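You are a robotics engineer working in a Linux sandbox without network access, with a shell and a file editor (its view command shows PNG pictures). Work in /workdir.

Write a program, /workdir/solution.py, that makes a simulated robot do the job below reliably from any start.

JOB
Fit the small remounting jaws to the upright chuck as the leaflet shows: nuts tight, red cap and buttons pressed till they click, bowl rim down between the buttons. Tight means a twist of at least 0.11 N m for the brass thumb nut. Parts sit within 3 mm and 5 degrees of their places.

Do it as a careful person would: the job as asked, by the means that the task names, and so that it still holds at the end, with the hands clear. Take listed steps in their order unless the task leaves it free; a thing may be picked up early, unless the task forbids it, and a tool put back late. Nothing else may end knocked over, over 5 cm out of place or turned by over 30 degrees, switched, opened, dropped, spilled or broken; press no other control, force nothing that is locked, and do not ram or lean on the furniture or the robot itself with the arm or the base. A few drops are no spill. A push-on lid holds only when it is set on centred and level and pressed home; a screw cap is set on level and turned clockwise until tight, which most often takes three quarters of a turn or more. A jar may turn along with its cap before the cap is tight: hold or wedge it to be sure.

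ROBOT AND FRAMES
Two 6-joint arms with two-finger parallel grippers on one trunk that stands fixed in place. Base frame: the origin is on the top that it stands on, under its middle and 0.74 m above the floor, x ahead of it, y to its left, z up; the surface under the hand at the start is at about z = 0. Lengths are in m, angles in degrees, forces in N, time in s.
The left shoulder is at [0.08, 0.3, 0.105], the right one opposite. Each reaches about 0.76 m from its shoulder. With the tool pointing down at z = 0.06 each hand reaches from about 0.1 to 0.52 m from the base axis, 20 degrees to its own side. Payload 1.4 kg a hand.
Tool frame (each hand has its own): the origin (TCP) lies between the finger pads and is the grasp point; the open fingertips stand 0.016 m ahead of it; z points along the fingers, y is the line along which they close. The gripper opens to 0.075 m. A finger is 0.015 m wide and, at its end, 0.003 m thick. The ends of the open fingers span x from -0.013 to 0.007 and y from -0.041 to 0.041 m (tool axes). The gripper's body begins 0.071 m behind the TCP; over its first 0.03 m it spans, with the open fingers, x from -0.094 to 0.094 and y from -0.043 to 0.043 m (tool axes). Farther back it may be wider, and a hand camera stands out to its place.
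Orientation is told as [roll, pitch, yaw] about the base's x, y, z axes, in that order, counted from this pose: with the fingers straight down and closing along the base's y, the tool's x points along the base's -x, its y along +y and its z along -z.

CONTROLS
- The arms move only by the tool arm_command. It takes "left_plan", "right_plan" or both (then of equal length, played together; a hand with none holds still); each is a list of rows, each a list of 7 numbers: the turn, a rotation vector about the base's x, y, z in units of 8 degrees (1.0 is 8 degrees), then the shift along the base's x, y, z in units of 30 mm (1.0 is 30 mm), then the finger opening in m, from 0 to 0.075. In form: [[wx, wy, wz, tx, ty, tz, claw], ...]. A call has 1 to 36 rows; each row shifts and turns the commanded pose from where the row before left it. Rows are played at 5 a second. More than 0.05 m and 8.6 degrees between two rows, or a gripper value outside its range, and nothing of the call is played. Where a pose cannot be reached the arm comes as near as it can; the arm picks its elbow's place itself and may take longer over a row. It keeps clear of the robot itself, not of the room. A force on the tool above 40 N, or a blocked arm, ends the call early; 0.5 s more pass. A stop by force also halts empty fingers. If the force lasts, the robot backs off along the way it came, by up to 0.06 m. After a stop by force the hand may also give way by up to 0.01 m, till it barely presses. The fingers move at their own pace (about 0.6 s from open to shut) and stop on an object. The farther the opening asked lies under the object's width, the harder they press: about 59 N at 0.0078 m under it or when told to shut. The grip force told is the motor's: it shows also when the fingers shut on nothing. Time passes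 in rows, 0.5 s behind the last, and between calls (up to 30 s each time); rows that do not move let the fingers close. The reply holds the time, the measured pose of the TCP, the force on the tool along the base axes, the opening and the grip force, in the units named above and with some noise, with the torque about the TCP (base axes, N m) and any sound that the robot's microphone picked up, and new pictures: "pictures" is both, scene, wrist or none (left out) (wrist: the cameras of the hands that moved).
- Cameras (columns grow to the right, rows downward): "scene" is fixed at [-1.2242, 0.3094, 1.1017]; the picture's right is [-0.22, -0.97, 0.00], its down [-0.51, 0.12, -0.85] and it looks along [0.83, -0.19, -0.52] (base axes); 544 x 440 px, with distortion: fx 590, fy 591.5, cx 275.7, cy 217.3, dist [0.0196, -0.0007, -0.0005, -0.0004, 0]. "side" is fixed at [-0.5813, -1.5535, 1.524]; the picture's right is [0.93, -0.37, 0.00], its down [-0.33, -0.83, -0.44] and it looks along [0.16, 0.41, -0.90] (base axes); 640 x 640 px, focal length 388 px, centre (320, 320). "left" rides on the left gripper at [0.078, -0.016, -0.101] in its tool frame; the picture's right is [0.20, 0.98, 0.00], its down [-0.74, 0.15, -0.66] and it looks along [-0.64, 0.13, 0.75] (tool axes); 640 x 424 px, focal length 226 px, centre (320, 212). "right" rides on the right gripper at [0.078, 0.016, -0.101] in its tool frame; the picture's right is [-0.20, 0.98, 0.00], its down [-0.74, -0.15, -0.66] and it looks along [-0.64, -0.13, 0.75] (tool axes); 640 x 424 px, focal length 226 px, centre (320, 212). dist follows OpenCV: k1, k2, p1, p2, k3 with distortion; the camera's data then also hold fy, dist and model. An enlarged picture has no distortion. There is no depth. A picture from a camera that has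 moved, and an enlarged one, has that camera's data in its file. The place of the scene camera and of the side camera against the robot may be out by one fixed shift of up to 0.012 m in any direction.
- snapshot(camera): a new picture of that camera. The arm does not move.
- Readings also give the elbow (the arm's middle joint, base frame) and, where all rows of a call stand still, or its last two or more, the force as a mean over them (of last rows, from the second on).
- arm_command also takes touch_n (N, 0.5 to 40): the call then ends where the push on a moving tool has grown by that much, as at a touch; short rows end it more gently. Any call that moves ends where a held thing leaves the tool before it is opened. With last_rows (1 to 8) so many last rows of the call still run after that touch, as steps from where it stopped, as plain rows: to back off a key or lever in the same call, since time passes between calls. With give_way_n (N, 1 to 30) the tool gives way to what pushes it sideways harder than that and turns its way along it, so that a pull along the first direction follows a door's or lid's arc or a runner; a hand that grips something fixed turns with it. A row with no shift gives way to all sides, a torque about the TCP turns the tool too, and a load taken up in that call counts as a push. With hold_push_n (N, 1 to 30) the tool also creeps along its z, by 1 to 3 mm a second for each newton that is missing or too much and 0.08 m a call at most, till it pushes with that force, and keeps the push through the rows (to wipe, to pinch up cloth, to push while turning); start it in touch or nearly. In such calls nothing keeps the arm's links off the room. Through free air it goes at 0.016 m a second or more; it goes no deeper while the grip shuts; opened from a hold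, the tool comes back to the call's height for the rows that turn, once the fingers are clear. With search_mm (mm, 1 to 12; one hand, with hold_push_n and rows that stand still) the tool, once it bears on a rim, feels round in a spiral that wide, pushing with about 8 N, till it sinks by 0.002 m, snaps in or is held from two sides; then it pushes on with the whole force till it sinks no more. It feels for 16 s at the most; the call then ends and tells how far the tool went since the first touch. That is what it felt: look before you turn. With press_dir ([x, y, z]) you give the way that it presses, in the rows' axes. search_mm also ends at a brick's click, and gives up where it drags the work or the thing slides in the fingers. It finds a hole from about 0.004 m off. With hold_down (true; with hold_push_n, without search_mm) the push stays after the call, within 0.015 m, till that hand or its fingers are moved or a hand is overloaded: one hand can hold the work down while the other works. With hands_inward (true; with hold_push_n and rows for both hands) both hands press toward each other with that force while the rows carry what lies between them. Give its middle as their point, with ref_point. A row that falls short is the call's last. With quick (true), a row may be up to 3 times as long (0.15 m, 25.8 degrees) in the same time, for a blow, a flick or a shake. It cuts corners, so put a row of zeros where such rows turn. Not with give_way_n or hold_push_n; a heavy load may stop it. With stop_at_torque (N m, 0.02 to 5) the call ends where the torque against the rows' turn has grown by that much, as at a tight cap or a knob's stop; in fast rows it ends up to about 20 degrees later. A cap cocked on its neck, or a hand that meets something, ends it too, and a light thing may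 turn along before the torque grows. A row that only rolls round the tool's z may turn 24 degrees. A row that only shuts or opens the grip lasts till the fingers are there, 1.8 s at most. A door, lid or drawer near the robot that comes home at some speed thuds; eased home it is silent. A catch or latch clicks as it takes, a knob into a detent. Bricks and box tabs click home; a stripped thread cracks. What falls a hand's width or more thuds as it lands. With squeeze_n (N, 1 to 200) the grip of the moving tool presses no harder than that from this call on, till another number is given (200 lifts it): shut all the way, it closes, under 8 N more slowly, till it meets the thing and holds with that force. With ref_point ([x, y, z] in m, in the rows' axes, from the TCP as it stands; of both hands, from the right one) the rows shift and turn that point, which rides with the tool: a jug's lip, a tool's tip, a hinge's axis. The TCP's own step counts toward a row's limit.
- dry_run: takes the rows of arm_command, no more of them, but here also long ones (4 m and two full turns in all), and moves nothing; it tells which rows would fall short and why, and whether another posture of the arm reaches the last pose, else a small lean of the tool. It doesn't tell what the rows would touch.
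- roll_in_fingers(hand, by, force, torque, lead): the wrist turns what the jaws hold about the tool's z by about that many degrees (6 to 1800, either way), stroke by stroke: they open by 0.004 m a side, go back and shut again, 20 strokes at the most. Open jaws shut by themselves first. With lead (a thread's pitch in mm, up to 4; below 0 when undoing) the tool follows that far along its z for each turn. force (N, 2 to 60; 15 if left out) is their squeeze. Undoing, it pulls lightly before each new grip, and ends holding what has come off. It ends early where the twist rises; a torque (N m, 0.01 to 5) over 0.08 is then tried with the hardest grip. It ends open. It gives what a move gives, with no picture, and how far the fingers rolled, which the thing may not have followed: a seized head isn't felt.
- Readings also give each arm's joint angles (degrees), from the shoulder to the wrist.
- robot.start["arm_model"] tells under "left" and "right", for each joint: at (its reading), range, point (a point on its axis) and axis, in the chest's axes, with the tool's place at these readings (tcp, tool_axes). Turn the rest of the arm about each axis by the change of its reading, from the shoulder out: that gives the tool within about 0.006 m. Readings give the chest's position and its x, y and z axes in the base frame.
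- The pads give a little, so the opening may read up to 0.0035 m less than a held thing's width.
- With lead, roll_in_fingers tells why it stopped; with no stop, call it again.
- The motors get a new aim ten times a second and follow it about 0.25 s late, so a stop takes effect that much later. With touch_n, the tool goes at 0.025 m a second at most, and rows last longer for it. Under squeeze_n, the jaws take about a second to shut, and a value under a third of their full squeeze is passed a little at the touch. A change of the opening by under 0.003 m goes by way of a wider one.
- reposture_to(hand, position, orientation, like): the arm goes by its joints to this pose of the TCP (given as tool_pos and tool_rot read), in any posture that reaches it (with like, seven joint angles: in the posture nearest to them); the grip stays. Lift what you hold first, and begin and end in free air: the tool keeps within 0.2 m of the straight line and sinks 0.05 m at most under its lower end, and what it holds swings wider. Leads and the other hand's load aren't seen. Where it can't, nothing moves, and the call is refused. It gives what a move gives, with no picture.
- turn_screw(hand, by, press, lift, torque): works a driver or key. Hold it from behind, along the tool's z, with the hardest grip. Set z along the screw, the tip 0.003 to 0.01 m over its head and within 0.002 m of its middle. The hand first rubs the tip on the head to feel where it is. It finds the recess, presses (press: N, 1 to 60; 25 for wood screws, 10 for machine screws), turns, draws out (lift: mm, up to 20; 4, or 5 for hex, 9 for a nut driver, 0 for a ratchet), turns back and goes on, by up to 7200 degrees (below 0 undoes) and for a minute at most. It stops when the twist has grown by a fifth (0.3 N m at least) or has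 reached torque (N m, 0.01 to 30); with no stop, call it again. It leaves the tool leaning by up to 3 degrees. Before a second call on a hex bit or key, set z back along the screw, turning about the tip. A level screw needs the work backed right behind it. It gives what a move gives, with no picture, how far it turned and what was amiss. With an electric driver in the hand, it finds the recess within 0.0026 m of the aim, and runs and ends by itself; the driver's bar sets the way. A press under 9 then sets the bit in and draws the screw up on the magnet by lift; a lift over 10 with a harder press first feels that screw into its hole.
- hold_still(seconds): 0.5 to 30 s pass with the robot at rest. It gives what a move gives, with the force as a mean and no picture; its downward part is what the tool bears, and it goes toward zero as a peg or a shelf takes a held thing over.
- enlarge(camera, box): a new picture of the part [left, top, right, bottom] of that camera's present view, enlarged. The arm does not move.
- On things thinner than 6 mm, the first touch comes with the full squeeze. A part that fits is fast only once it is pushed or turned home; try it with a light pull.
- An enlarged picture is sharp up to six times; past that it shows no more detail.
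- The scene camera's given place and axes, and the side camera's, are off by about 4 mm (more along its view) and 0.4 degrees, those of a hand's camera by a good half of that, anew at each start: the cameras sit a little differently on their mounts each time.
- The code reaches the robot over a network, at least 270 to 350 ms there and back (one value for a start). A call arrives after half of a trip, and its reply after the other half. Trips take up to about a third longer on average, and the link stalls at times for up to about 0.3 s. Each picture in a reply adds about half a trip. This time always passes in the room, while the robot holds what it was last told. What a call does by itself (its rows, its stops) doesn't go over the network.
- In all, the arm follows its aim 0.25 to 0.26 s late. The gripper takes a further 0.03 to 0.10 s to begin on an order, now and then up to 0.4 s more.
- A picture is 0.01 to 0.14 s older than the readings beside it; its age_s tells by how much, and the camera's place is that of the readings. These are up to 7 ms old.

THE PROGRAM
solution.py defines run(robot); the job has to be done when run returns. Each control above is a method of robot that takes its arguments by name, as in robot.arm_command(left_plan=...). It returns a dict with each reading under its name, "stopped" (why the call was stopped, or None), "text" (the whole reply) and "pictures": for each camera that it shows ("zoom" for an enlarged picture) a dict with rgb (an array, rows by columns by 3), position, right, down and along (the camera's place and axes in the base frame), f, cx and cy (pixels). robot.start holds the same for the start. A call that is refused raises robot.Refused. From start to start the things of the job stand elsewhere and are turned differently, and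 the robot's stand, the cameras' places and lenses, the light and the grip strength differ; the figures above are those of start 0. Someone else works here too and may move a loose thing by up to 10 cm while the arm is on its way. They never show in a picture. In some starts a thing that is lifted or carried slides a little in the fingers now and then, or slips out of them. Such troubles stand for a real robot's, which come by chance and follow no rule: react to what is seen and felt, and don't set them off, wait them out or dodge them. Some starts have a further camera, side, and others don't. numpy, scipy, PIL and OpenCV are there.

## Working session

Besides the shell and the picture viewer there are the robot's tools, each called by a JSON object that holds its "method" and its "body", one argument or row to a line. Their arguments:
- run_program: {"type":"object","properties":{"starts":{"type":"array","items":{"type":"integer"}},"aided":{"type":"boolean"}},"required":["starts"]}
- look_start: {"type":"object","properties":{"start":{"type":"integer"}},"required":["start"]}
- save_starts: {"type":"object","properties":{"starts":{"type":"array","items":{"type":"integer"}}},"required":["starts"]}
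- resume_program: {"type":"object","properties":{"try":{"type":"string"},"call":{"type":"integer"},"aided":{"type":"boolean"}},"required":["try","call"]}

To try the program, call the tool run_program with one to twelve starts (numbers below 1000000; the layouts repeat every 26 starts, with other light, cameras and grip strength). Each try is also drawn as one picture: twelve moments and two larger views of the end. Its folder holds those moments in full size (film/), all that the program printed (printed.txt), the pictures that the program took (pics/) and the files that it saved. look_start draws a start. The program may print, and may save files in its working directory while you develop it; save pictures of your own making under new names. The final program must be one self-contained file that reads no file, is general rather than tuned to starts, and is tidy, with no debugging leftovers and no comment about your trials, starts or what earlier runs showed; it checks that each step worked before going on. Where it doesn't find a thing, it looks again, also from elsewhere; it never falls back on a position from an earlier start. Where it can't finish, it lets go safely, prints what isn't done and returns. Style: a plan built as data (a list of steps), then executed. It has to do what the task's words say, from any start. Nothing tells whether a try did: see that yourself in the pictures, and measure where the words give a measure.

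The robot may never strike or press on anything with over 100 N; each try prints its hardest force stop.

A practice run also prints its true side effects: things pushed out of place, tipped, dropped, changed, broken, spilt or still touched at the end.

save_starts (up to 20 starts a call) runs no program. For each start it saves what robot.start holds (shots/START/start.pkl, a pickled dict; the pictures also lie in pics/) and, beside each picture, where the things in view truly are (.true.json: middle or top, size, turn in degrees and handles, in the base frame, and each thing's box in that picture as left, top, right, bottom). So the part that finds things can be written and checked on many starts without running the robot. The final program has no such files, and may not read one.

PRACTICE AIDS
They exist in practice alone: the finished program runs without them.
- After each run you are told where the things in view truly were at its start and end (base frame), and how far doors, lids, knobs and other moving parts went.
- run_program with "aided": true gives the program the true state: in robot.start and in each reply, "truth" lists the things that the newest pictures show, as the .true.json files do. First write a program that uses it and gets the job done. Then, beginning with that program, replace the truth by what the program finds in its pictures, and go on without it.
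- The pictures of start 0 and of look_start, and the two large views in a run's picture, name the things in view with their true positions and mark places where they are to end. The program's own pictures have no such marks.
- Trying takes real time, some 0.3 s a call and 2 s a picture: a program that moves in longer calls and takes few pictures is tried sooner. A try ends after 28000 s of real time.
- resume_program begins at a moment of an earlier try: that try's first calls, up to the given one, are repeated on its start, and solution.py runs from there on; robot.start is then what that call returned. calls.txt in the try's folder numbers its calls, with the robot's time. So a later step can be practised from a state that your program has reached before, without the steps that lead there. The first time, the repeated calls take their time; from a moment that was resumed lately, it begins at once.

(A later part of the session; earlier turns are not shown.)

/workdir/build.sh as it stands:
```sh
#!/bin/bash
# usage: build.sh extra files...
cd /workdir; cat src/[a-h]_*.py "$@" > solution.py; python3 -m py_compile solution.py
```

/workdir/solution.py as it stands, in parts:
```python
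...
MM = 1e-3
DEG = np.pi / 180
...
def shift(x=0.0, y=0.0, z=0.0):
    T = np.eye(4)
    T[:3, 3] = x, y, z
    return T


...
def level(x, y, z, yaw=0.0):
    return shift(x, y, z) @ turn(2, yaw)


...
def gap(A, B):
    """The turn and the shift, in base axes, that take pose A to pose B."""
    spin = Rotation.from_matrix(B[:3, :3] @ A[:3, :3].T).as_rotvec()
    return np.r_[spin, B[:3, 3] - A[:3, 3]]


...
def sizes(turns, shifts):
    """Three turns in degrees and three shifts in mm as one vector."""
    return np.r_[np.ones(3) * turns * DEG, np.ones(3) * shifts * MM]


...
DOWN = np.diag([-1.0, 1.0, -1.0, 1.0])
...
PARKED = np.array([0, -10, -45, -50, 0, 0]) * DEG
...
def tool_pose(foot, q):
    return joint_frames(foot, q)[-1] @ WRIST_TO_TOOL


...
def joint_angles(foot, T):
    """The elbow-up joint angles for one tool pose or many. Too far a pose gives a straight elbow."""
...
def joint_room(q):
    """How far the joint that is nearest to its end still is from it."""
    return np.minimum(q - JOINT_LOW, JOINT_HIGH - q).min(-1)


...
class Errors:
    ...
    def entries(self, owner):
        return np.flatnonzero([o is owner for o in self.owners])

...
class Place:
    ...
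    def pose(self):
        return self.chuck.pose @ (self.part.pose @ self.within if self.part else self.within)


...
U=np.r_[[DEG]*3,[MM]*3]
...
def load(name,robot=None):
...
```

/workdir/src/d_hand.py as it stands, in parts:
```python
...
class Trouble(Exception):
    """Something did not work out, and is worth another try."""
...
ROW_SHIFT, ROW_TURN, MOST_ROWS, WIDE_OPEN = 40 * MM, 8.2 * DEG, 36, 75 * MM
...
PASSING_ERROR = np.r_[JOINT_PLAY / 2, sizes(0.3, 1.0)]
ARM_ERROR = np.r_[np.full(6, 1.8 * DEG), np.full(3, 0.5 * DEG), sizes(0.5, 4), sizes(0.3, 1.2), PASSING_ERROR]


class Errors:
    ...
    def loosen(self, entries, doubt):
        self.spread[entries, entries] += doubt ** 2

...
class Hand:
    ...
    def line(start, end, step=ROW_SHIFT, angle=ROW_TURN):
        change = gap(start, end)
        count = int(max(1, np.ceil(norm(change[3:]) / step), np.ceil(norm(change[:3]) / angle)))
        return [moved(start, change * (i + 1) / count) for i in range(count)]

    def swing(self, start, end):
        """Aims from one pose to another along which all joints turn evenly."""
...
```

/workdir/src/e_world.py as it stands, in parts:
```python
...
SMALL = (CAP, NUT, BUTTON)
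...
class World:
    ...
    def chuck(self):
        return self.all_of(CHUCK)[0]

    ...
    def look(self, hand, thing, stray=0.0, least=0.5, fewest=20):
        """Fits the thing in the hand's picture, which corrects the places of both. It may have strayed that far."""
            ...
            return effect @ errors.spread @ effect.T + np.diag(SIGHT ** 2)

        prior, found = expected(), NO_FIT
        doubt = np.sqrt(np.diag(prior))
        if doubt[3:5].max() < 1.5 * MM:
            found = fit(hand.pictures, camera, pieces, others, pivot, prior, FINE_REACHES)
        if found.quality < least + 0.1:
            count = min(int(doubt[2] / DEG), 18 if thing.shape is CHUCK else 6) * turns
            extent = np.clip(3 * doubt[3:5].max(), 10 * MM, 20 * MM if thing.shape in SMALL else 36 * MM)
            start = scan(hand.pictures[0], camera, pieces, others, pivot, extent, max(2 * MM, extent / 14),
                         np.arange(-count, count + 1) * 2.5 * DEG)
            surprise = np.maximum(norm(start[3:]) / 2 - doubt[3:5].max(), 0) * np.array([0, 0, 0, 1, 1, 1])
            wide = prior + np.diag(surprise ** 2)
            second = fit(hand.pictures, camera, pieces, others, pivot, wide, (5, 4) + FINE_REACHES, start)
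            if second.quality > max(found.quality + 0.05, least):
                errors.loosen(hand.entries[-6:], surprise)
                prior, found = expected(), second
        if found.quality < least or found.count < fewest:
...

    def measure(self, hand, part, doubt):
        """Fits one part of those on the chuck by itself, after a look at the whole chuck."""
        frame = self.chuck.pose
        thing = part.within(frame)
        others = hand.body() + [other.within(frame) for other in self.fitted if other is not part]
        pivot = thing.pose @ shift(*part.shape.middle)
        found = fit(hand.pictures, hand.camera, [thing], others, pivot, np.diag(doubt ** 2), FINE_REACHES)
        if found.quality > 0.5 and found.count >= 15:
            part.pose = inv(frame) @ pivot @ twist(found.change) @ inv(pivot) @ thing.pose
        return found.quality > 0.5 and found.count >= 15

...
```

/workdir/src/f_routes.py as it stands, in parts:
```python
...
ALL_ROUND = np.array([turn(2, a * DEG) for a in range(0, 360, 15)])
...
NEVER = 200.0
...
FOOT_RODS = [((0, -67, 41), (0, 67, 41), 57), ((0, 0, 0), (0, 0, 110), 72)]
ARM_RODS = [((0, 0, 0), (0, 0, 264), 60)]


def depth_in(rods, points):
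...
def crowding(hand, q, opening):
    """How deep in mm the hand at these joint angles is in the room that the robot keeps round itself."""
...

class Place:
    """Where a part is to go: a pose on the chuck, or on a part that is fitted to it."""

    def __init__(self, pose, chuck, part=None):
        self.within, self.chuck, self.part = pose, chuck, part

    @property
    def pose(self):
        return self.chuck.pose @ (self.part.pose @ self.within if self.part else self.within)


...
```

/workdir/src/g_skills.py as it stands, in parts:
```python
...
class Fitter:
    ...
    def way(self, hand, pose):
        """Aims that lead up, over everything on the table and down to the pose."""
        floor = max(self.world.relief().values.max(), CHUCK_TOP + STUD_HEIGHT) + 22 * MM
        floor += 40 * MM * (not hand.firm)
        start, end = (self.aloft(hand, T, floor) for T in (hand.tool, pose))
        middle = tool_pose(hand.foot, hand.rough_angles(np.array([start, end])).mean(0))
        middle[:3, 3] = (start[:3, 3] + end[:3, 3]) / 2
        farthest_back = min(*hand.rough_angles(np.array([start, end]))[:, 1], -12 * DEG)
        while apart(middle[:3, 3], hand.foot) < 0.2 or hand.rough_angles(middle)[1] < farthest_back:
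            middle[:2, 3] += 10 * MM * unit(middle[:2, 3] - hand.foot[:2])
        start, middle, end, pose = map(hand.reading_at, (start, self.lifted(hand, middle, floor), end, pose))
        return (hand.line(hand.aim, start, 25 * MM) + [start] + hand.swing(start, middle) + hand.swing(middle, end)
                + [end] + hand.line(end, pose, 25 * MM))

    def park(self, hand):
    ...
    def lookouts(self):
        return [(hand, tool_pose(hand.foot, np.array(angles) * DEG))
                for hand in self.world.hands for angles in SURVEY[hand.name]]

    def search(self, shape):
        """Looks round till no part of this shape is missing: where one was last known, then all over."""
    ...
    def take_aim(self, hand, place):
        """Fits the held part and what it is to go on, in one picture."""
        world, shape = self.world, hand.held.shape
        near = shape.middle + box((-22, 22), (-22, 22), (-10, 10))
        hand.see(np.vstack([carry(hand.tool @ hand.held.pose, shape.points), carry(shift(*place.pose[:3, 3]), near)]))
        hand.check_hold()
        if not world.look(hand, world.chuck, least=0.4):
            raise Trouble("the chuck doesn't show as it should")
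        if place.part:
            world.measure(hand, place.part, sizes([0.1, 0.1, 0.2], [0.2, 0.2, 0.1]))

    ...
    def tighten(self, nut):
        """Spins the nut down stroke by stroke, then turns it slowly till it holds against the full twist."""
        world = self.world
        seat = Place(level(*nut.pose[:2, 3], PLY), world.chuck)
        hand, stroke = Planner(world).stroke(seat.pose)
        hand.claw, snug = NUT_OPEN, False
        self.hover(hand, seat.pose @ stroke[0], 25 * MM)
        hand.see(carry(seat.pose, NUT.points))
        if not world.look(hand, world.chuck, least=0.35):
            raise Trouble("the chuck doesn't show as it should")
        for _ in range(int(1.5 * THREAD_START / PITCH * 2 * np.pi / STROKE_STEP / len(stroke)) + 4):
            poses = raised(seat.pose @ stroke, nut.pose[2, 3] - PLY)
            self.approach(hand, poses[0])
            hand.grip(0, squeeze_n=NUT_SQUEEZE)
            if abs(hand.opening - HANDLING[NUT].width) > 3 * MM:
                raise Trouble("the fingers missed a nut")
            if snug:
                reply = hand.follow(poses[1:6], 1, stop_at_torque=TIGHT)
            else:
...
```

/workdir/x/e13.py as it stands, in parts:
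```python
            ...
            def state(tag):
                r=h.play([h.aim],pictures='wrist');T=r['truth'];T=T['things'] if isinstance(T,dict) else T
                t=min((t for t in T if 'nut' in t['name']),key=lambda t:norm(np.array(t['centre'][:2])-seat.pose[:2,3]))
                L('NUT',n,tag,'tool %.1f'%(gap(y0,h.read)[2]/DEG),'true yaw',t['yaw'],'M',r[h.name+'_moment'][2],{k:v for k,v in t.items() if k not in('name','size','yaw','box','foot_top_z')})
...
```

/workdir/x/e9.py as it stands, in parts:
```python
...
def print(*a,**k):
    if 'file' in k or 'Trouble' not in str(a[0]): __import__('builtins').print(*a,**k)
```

```bash
cd /workdir && grep -v "steer miss" runs/058_start73/log.txt | awk '/STEP cap/{p=1} /STEP quarter/{p=0} p' | cut -c1-130 | grep -v "lies?" | head -50; for r in 052_start204 052_start208; do echo == $r; grep -B7 -A5 "TROUBLE the chuck doesn't" runs/$r/log.txt | grep -v "steer miss" | cut -c1-130; done; python3 - <<'E'
import glob,re,numpy as np
qs=[];fs=[]
for fn in glob.glob('runs/052_*/log.txt')+glob.glob('runs/044_*/log.txt')+glob.glob('runs/042_*/log.txt'):
    L=open(fn).read().split('\n')
    for a,b in zip(L,L[1:]):
        m=re.search(r'look . chuck (\w+) q([\d.]+) n(\d+)',b)
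        if m and ' hold ' in a: qs.append(float(m[2]))
qs=np.array(qs);print(len(qs),np.percentile(qs,[0,.1,.5,1,5,25,50]))
E
```

```text
  70.2 #12 STEP cap
  70.2 #12 PICK right cap [278.  40.  23.] lean 0 tilt 5 q [ 54.  36. -14. -28.   2.   5.] real 99
  77.6 #15   look r board False q0.32 n34 [ 0.21  0.05  0.24 -0.8   0.91  1.46]
  77.6 #15   look r cap False q0.07 n5 [ 0.1  -0.16 -0.01  4.24  5.58  0.86]
  77.6 #15   look r quarter False q0.26 n21 [ -0.15   0.15  -0.01 -17.64  -4.51  -7.75]
  77.6 #15   found board [223. 117.   9.] lean 0 q0.92 n116 [  0.34   0.05 -10.07   8.39   9.11   1.59]
  77.6 #16   found cap [237.  34.  22.] lean 2 q0.91 n71 [-0.44 -0.37  0.   -0.04  0.03  0.03]
  77.6 #17   found nut [168. 191.  25.] lean 0 q0.83 n91 [-0.09  0.1   0.13  0.15 -0.77  0.43]
  77.6 #18   found nut [175. 149.  25.] lean 0 q0.85 n91 [ 0.    0.01 -0.03  0.06 -0.25  0.17]
  77.6 #19   found nut [182. 108.  25.] lean 0 q0.94 n97 [-0.06  0.08  0.01  0.   -0.11  0.1 ]
  77.6 #20   found button [223. 116.  21.] lean 0 q1.00 n44 [ 0.14 -0.02 -0.02  0.02  0.51 -0.44]
  77.6 #22   found button [230.  75.  21.] lean 1 q1.00 n44 [ 0.36 -0.08 -0.02  0.02  0.24 -0.27]
  77.6 #23   found button [216. 158.  21.] lean 0 q1.00 n44 [-0.22 -0.   -0.01 -0.02  0.61 -0.43]
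  77.6 #24   found button [250. 207.  21.] lean 0 q1.00 n43 [-0.19  0.1   0.02  0.07  0.62 -0.36]
  77.6 #25   found button [258. 166.  21.] lean 0 q1.00 n44 [-0.2   0.01  0.04  0.13  0.49 -0.35]
  77.6 #26   found button [265. 124.  21.] lean 0 q1.00 n44 [ 0.15  0.06 -0.    0.08  0.32 -0.28]
  77.6 #28   found button [209. 200.  21.] lean 0 q1.00 n30 [-0.07 -0.18  0.02  0.03  0.27 -0.18]
  77.6 #30 TROUBLE a cap is not where it was
 114.6 #32 PICK right cap [238.  34.  22.] lean 2 tilt 5 q [ 57.  30.  -5. -30.  -1. -23.] real 169
 120.4 #35   look r board True q0.96 n107 [ 0.01 -0.19  0.07 -0.22  0.29  0.3 ]
 120.4 #35   look r cap True q0.74 n54 [-0.03  0.11  0.06  0.05  0.13  0.12]
 127.0 #40   look r cap True q0.93 n37 [ 0.01  0.04  0.08 -0.97 -0.21 -0.01]
 129.5 #41   held [-0.02  0.04  0.19  0.05  0.11  0.96] op 0.0126
 129.5 #41 PUT right [284. -99.  64.]
 135.3 #44   hold True q0.93 n37 [-0.04  0.   -0.14  0.16 -0.18 -0.05] op 0.0126
 135.3 #44   look r chuck True q0.88 n170 [-0.   -0.08  0.07  1.19  0.12  0.23]
 135.3 #44   aim tip [-1.39  0.62 24.96] lean 0.5
 137.6 #46   hold True q1.00 n40 [-0.02 -0.    0.21  0.19 -0.12 -0.01] op 0.0126
 137.6 #46   look r chuck True q0.84 n158 [ 0.05 -0.08 -0.15  0.79 -0.23  0.08]
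 137.6 #46   aim tip [-0.25 -0.27 12.95] lean 0.3
 139.5 #48   hold True q0.95 n38 [-0.03 -0.    0.13  0.18 -0.14 -0.04] op 0.0126
 139.5 #48   look r chuck True q0.85 n161 [ 0.02  0.07  0.03 -0.11  0.38 -0.2 ]
 139.5 #48   aim tip [ 1.06  0.81 12.72] lean 0.5
 141.4 #50   hold True q0.95 n38 [-0.02 -0.    0.18  0.19 -0.13 -0.03] op 0.0126
 141.4 #50   look r chuck True q0.84 n158 [-0.06  0.06  0.07 -0.61  0.16 -0.18]
 141.4 #50   aim tip [ 0.57  0.36 12.71] lean 0.4
 145.4 #52    << ['heard: snap']
 145.4 #52   press 3 F [1.27, 2.04, 4.24] off [-0.15  0.17 -0.    0.31 -0.1 ]
 149.7 #55   put -> ['snap']
 149.7 #56   look r chuck True q0.78 n198 [ 0.03  0.02  0.01 -0.25  0.19  0.02]
 149.7 #56   measure cap True q0.60 n44 [-0.94  2.06  0.5   0.14  0.06  0.18]
 149.7 #56   confirm cap True [-0.  -0.  -7.8] lean 2.3
== 052_start204
 239.2 #126   press 7 F [1.51, -0.54, 12.36] off [-0.97 -1.02 -1.42  0.1  14.06]
 242.5 #129   hold True q0.79 n127 [-0.16 -0.1   0.15 -0.12  0.17  0.  ] op 0.0579
 242.5 #129   look l chuck True q0.65 n184 [-0.11  0.06  0.06 -0.25 -0.96 -0.2 ]
 242.5 #129   aim tip [-2.04  0.13 23.21] lean 0.4
 244.7 #131   hold True q0.78 n126 [-0.11 -0.05  0.14 -0.07  0.08 -0.01] op 0.0579
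 244.7 #131   look l chuck False q0.36 n106 [ 0.28  0.01 -0.1   0.06  0.85 -0.65]
 244.7 #131 TROUBLE the chuck doesn't show as it should
 246.6 #134   hold True q0.78 n125 [-0.01  0.03  0.12 -0.28  0.31 -0.06] op 0.0579
 248.7 #135 PUT left [336. -55.  72.]
 255.4 #138   hold True q0.84 n135 [-0.1  -0.05  0.22  0.04  0.02  0.02] op 0.0579
 255.4 #138   look l chuck True q0.76 n267 [0.11 0.15 0.03 0.91 0.19 0.41]
 255.4 #138   aim tip [-1.65  0.1  33.46] lean 0.6
== 052_start208
 470.6 #230   hold True q0.79 n67 [-0.04  0.02 -0.13  0.03 -0.02 -0.03] op 0.0204
 470.6 #230   look r chuck True q0.42 n374 [ 0.02 -0.03  0.05 -0.18  0.5   0.06]
 470.6 #230   aim tip [ 0.85  0.3  13.58] lean 0.4
 472.9 #232   hold True q0.76 n65 [-0.02  0.01 -0.13 -0.    0.03 -0.02] op 0.0204
 472.9 #232   look r chuck False q0.38 n344 [-0.17 -0.02 -0.06  0.24 -0.55  0.06]
 472.9 #232 TROUBLE the chuck doesn't show as it should
 476.2 #236   hold True q0.78 n66 [-0.02  0.01 -0.09  0.07 -0.08 -0.04] op 0.0204
 476.2 #236 PUT right [ 394. -148.   85.]
 482.9 #239   hold True q0.78 n66 [-0.06  0.03 -0.19 -0.    0.05 -0.04] op 0.0204
 482.9 #239   look r chuck True q0.51 n426 [ 0.34 -0.32  0.18  0.48  0.98 -0.95]
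 482.9 #239   aim tip [-0.7  -0.66 22.6 ] lean 0.9
2926 [0.36    0.4185  0.49625 0.5025  0.55    0.63    0.69   ]
```

```bash
cd /workdir && ls runs/058_start73/*.pkl | grep -v aim | head -20; cat > t54.py <<'E'
import sys,time,glob
from solution import *
for fn in sys.argv[1:]:
    f=load(fn);w=f.world;e=w.errors;print(fn)
    for h in w.hands:
        effect=np.zeros((6,len(e.state)));t=w.chuck
        T=level(*t.pose[:2,3],.12)@DOWN
        effect[:,h.entries]=-h.effect(T);effect[:,e.entries(t)]=np.eye(6)
        sd=np.sqrt(np.diag(e.spread))[h.entries];s=e.state[h.entries]
        print('  ',h.name,'q',s[:6]/DEG,'sd',sd[:6]/DEG,'foot',s[12:15]/MM,sd[12:15]/MM,'| rel chuck',np.sqrt(np.diag(effect@e.spread@effect.T))[2:5]/U[2:5])
E
python3 t54.py runs/058_start73/step_cap_12.pkl runs/058_start73/trouble0030.pkl runs/058_start73/step_quarter_56.pkl runs/058_start73/aim0167.pkl runs/058_start47/step_cap*.pkl runs/058_start99/step_cap*.pkl runs/052_start20[0-5]/step_cap*.pkl
```

```text
runs/058_start73/pick0030.pkl
runs/058_start73/setdown0119.pkl
runs/058_start73/setdown0186.pkl
runs/058_start73/setdown0226.pkl
runs/058_start73/setdown0267.pkl
runs/058_start73/setdown0308.pkl
runs/058_start73/setdown0350.pkl
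runs/058_start73/setdown0384.pkl
runs/058_start73/setdown0414.pkl
runs/058_start73/setdown0450.pkl
runs/058_start73/setdown0480.pkl
runs/058_start73/setdown0496.pkl
runs/058_start73/setdown0517.pkl
runs/058_start73/step_cap_12.pkl
runs/058_start73/step_quarter_56.pkl
runs/058_start73/trouble0030.pkl
runs/058_start73/trouble0115.pkl
runs/058_start73/trouble0167.pkl
runs/058_start73/trouble0174.pkl
runs/058_start73/trouble0182.pkl
runs/058_start73/step_cap_12.pkl
   left q [ 1.99  0.16 -0.51 -1.32  2.26 -3.53] sd [0.86 0.53 0.83 0.71 0.35 0.47] foot [-0.03 -0.12  0.41] [3.95 3.95 2.82] | rel chuck [1.18 8.41 7.57]
   right q [ 3.21 -0.37 -0.34  1.31 -1.61 -2.57] sd [0.97 0.47 0.82 0.66 0.34 0.47] foot [ 0.06 -0.07 -2.74] [3.98 3.98 2.69] | rel chuck [0.24 1.62 1.38]
runs/058_start73/trouble0030.pkl
   left q [ 1.99  0.16 -0.51 -1.32  2.26 -3.53] sd [0.86 0.53 0.83 0.71 0.35 0.47] foot [-0.03 -0.12  0.41] [3.95 3.95 2.82] | rel chuck [1.12 8.25 7.4 ]
   right q [ 3.12 -0.18 -0.38  1.3  -1.68 -2.63] sd [0.91 0.4  0.81 0.66 0.32 0.46] foot [ 0.03 -0.09 -2.96] [3.95 3.95 2.66] | rel chuck [0.43 1.82 1.71]
runs/058_start73/step_quarter_56.pkl
   left q [ 1.99  0.16 -0.51 -1.32  2.26 -3.53] sd [0.86 0.53 0.83 0.71 0.35 0.47] foot [-0.03 -0.12  0.41] [3.95 3.95 2.82] | rel chuck [1.08 8.15 7.31]
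   right q [ 3.04 -0.27 -0.11  1.08 -1.65 -2.72] sd [0.87 0.38 0.66 0.55 0.29 0.42] foot [ 0.02 -0.09 -2.19] [3.95 3.95 2.21] | rel chuck [0.12 0.51 0.52]
runs/058_start73/aim0167.pkl
   left q [ 2.06 -0.04 -0.11 -1.72  2.11 -3.66] sd [0.84 0.5  0.75 0.64 0.29 0.43] foot [-0.03 -0.11  0.85] [3.95 3.95 2.57] | rel chuck [1.07 8.06 7.17]
   right q [ 2.84 -0.35  0.06  0.8  -1.69 -2.77] sd [0.84 0.3  0.44 0.38 0.18 0.36] foot [-0.02 -0.08 -2.31] [3.95 3.94 1.64] | rel chuck [0.36 1.29 1.32]
runs/058_start47/step_cap_12.pkl
   left q [ 0.11 -0.22 -0.71 -1.12  2.1  -3.55] sd [0.72 0.52 0.84 0.71 0.36 0.47] foot [-6.77 -3.36 -1.34] [3.57 3.14 2.83] | rel chuck [0.48 2.78 1.96]
   right q [ 0.83  0.17 -0.55  0.87 -1.38 -2.41] sd [0.76 0.49 0.86 0.7  0.35 0.52] foot [ 7.2   3.58 -0.76] [3.58 3.14 2.84] | rel chuck [0.27 1.83 1.57]
runs/058_start99/step_cap_12.pkl
   left q [ 0.61 -0.21 -0.65 -1.2   2.03 -3.42] sd [0.72 0.52 0.84 0.71 0.35 0.47] foot [-8.17 -2.72 -1.15] [3.56 3.28 2.84] | rel chuck [0.47 2.77 1.95]
   right q [ 1.52  0.1  -0.47  0.69 -1.63 -2.27] sd [0.75 0.49 0.86 0.7  0.36 0.54] foot [ 8.63  2.85 -0.5 ] [3.57 3.29 2.83] | rel chuck [0.26 2.33 2.17]
runs/052_start200/step_cap_12.pkl
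   left q [ 0.78 -0.08  0.17  0.68 -1.29  1.31] sd [0.76 0.55 0.87 0.71 0.34 0.44] foot [-0.35 -0.07 -2.17] [3.74 3.16 2.76] | rel chuck [0.42 1.81 1.66]
   right q [-1.22  0.15  0.03  1.08  0.68 -3.51] sd [0.82 0.6  0.88 0.77 0.38 0.68] foot [ 0.34 -0.07  1.06] [3.77 3.17 2.98] | rel chuck [0.41 2.91 2.99]
runs/052_start201/step_cap_14.pkl
   left q [-0.6  -0.   -0.59 -1.48 -1.73  3.81] sd [0.75 0.61 0.89 0.73 0.43 0.54] foot [ 0.1   1.67 -0.1 ] [3.53 3.1  2.91] | rel chuck [0.16 2.66 1.42]
   right q [-1.22  0.29  0.32  1.05  0.23  1.29] sd [0.69 0.42 0.81 0.66 0.34 0.45] foot [-0.25 -1.71 -0.92] [3.53 3.09 2.7 ] | rel chuck [0.4  1.51 1.62]
runs/052_start202/step_cap_12.pkl
   left q [ 1.03 -0.1   0.02  2.16 -3.14  1.56] sd [0.69 0.57 0.87 0.72 0.33 0.44] foot [-0.07  0.73 -1.41] [3.63 3.02 2.76] | rel chuck [0.42 2.79 1.92]
   right q [-0.28 -0.11  0.33  1.81  0.41  0.14] sd [0.7  0.4  0.8  0.66 0.33 0.43] foot [ 0.09 -0.75 -1.36] [3.62 3.02 2.64] | rel chuck [0.13 1.2  1.05]
runs/052_start203/step_cap_12.pkl
   left q [ 0.74 -0.37 -0.4  -1.35  2.   -3.4 ] sd [0.73 0.52 0.84 0.71 0.35 0.47] foot [-8.   -3.12 -1.05] [3.56 3.28 2.81] | rel chuck [0.47 2.77 1.94]
   right q [ 1.44  0.13 -0.43  0.68 -1.53 -2.43] sd [0.75 0.49 0.86 0.7  0.36 0.54] foot [ 8.44  3.24 -0.6 ] [3.57 3.29 2.83] | rel chuck [0.26 2.34 2.18]
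runs/052_start204/step_cap_12.pkl
   left q [ 1.02 -0.24  1.18  3.39 -0.74 -0.9 ] sd [0.69 0.55 0.88 0.71 0.34 0.44] foot [ 0.3   0.51 -1.12] [3.55 3.01 2.71] | rel chuck [0.42 2.39 1.88]
   right q [ 1.25 -0.06 -0.21  1.85 -0.18 -2.69] sd [0.7  0.45 0.81 0.66 0.34 0.45] foot [-0.29 -0.7  -2.03] [3.57 3.01 2.69] | rel chuck [0.2  1.72 1.38]
runs/052_start205/step_cap_12.pkl
   left q [ 0.72  0.12  0.53  2.81 -1.07  0.18] sd [0.72 0.54 0.86 0.72 0.34 0.44] foot [-0.42 -1.02 -0.6 ] [3.71 3.07 2.73] | rel chuck [0.42 1.8  1.65]
   right q [ 0.79 -0.57  0.6   1.55 -1.57 -1.47] sd [0.75 0.49 0.84 0.69 0.34 0.47] foot [ 0.51  0.84 -2.58] [3.74 3.07 2.76] | rel chuck [0.31 2.38 1.74]
```

```bash
cd /workdir && python3 - <<'E'
import re
def sub(fn,a,b):
    s=open(fn).read();assert s.count(a)==1,(fn,a,s.count(a));open(fn,'w').write(s.replace(a,b))
sub('src/d_hand.py','''sizes(0.3, 1.2), PASSING_ERROR]
''','''sizes(0.3, 1.2), PASSING_ERROR]
LEVEL_ERRORS = [0, 12, 13]  # The first joint's zero and the foot's x and y, of which the table top tells nothing.
''')
sub('src/e_world.py','20 * MM if thing.shape in SMALL else 36 * MM)','20 * MM if thing.shape in SMALL else 60 * MM)')
sub('src/e_world.py','max(2 * MM, extent / 14),','max(2 * MM, extent / 16),')
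sub('src/e_world.py','''    def measure(self, hand, part, doubt):''','''    def sight_chuck(self, hand):
        """Fits the chuck. As it stands fixed, it is the arm's own place that is doubted if it has to be sought."""
        if not self.look(hand, self.chuck, least=0.4):
            self.errors.loosen(hand.entries[LEVEL_ERRORS], np.array([2 * DEG, 15 * MM, 15 * MM]))
            if not self.look(hand, self.chuck, least=0.3):
                raise Trouble("the chuck doesn't show as it should")

    def measure(self, hand, part, doubt):''')
sub('src/g_skills.py','''        if not world.look(hand, world.chuck, least=0.4):
            raise Trouble("the chuck doesn't show as it should")
''','''        world.sight_chuck(hand)
''')
sub('src/g_skills.py','''        if not world.look(hand, world.chuck, least=0.35):
            raise Trouble("the chuck doesn't show as it should")
''','''        world.sight_chuck(hand)
''')
sub('src/g_skills.py','''        return (hand.line(hand.aim, start, 25 * MM) + [start] + hand.swing(start, middle) + hand.swing(middle, end)
                + [end] + hand.line(end, pose, 25 * MM))
''','''        across = skirting(hand, [start] + hand.swing(start, middle) + hand.swing(middle, end) + [end])
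        return hand.line(hand.aim, start, 25 * MM) + across + hand.line(across[-1], pose, 25 * MM)
''')
sub('src/f_routes.py','''class Place:''','''def skirting(hand, aims):
    """The aims, each moved sideways by as little as keeps the hand clear of the robot itself."""
    options = SIDESTEPS[:, None] @ np.array(aims)
    q = joint_angles(hand.foot, options)
    room = np.minimum(joint_room(q), 0)
    costs = np.maximum(crowding(hand, q, hand.claw), -8) + NEVER * (room < room[0])
    return list(options[costs.argmin(0), np.arange(len(aims))])


class Place:''')
sub('src/f_routes.py','''ARM_RODS = [((0, 0, 0), (0, 0, 264), 60)]
''','''ARM_RODS = [((0, 0, 0), (0, 0, 264), 60)]
SIDESTEPS = np.array([shift(*way * step * MM) for step in range(0, 61, 10) for way in ALL_ROUND[::2, :3, 0]])
''')
E
./build.sh x/dev.py; cat > t55.py <<'E'
import sys,time,glob
import solution as S
from solution import *
S.L=lambda *a:print('   ',*a)
for fn in sys.argv[1:]:
    f=load(fn);w=f.world
    h=next((h for h in w.hands if h.held),None)
    if not h: continue
    T0=h.tool;print(fn);t=time.time()
    try: w.sight_chuck(h);print('    moved',gap(T0,h.tool)/U,'%.1fs'%(time.time()-t))
    except Trouble as e: print('    ',e)
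E
python3 t55.py runs/058_start73/aim0{167,174,182,207,248,289,332,513}.pkl runs/052_start204/aim*.pkl runs/052_start208/aim*.pkl
cat > t56.py <<'E'
import sys,time,glob
import solution as S
from solution import *
f=load('runs/058_start229/step_quarter_32.pkl' if len(sys.argv)<2 else sys.argv[1]);w=f.world;h=w.hands[1]
h.q=np.array([110.54,-15.67,24.58,-16.15,2.43,-28.54])*DEG;h.read=h.aim=tool_pose(h.foot,h.q);h.claw=h.opening=WIDE_OPEN
sk=S.skirting
for pose in [tool_pose(h.foot,PARKED)]+[p for hh,p in f.lookouts() if hh is h]:
    for S.skirting in (lambda h,a:a,sk):
        t=time.time();a=np.array(f.way(h,pose));q=joint_angles(h.foot,a)
        print(crowding(h,q,WIDE_OPEN).round()[:14],'room %.0f'%(joint_room(q).min()/DEG),'%.2fs'%(time.time()-t))
E
ls runs/058_start229/step*; python3 t56.py $(ls runs/058_start229/step_quarter*)
```

```text
runs/058_start73/aim0167.pkl
      look l chuck False q0.10 n44 [-0.26 -0.08  0.97 21.67  9.17  0.9 ]
      look l chuck False q0.29 n103 [-0.26  0.08  1.06 37.87  7.76  3.55]
     the chuck doesn't show as it should
runs/058_start73/aim0174.pkl
      look l chuck False q0.09 n42 [ 0.26 -0.09  1.47 13.8  14.14 -0.42]
      look l chuck True q0.38 n143 [ 0.06  0.3   0.43 37.47  9.24  1.84]
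    moved [  0.    -0.27  -0.95 -34.28 -11.68  -1.5 ] 0.4s
runs/058_start73/aim0182.pkl
      look l chuck False q0.10 n46 [ 0.17 -0.16 -0.33 13.21  8.58 -1.46]
      look l chuck True q0.37 n138 [-0.24  0.21  0.27 37.38  8.37  1.65]
    moved [  0.25  -0.19  -0.81 -33.98 -11.11  -1.38] 0.4s
runs/058_start73/aim0207.pkl
      look l chuck False q0.09 n45 [-0.03 -0.36  0.33 16.79  9.88 -1.09]
      look l chuck True q0.47 n226 [-0.53  0.34  0.14 39.8   8.3   0.86]
    moved [  0.48  -0.29  -0.72 -35.87 -11.38  -0.33] 0.5s
runs/058_start73/aim0248.pkl
      look l chuck False q0.11 n50 [ 0.38 -0.25  1.04 14.87  8.55 -0.56]
      look l chuck True q0.36 n131 [ 0.    0.54  0.34 38.7   8.89  2.12]
    moved [  0.07  -0.48  -0.9  -35.52 -11.51  -1.53] 0.4s
runs/058_start73/aim0289.pkl
      look l chuck False q0.13 n40 [ 0.13  0.06  0.97 11.4  12.36 -0.54]
      look l chuck True q0.39 n88 [ 0.82  0.36  2.67 34.87  7.16  0.68]
    moved [ -0.58  -0.35  -2.73 -34.9   -9.4   -0.09] 0.4s
runs/058_start73/aim0332.pkl
      look l chuck False q0.10 n53 [-0.04 -0.22  0.75 14.98  8.91 -0.77]
      look l chuck True q0.46 n225 [-0.54  0.28  0.03 39.63  7.65  1.05]
    moved [  0.49  -0.24  -0.64 -35.56 -10.75  -0.54] 0.4s
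runs/058_start73/aim0513.pkl
      look l chuck False q0.13 n64 [ 0.24  0.12  0.24 15.96 10.09 -0.17]
      look l chuck True q0.45 n224 [-0.61  0.2   0.05 40.36  7.4   0.29]
    moved [  0.54  -0.16  -0.66 -36.03 -10.53   0.14] 0.4s
runs/052_start204/aim0131.pkl
      look l chuck False q0.36 n106 [ 0.28  0.01 -0.1   0.06  0.85 -0.64]
      look l chuck True q0.33 n96 [ 0.26 -0.03 -0.22  0.22  0.95 -0.42]
    moved [-0.17  0.01  0.22 -0.19 -0.54  0.35] 0.3s
runs/052_start208/aim0232.pkl
      look r chuck False q0.38 n345 [-0.17 -0.02 -0.06  0.23 -0.56  0.07]
      look r chuck True q0.37 n335 [-0.17 -0.11 -0.1   0.26 -0.75  0.15]
    moved [ 0.06  0.05  0.1  -0.2   0.75 -0.14] 0.6s
runs/058_start229/step_cap_12.pkl
runs/058_start229/step_quarter_32.pkl
[  -1.   -1.    4.  -12.  -26.  -46.  -77.  -96.  -97.  -99. -100. -103. -105. -108.] room 9 0.03s
[  -1.   -9.  -10.  -12.  -26.  -46.  -77.  -96.  -97.  -99. -100. -103. -105. -108.] room 9 0.06s
[  -1.   -1.    1.  -21.  -45.  -63.  -90.  -91.  -92.  -92.  -92. -102. -111. -121.] room 5 0.03s
[  -1.   -9.   -9.  -21.  -45.  -63.  -90.  -91.  -92.  -92.  -92. -102. -111. -121.] room 5 0.05s
[  -1.   -1.    2.  -13.  -28.  -38.  -48.  -64.  -84. -106. -119. -121. -125. -134.] room 6 0.02s
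[  -1.   -9.  -11.  -13.  -28.  -38.  -48.  -64.  -84. -106. -119. -121. -125. -134.] room 6 0.04s
[ -1.  -1.   3. -18. -44. -60. -52. -45. -40. -37. -37. -37.] room 3 0.02s
[ -1.  -9. -11. -18. -44. -60. -52. -45. -40. -37. -37. -37.] room 3 0.03s
[ -1.  -1.   1. -21. -46. -64. -89. -89. -89. -86. -84. -81. -79. -76.] room 3 0.02s
[ -1.  -9.  -8. -21. -46. -64. -89. -89. -89. -86. -84. -81. -79. -76.] room 3 0.04s
```

```bash
cd /workdir; ./build.sh x/dev.py
```

```text
(no output)
```

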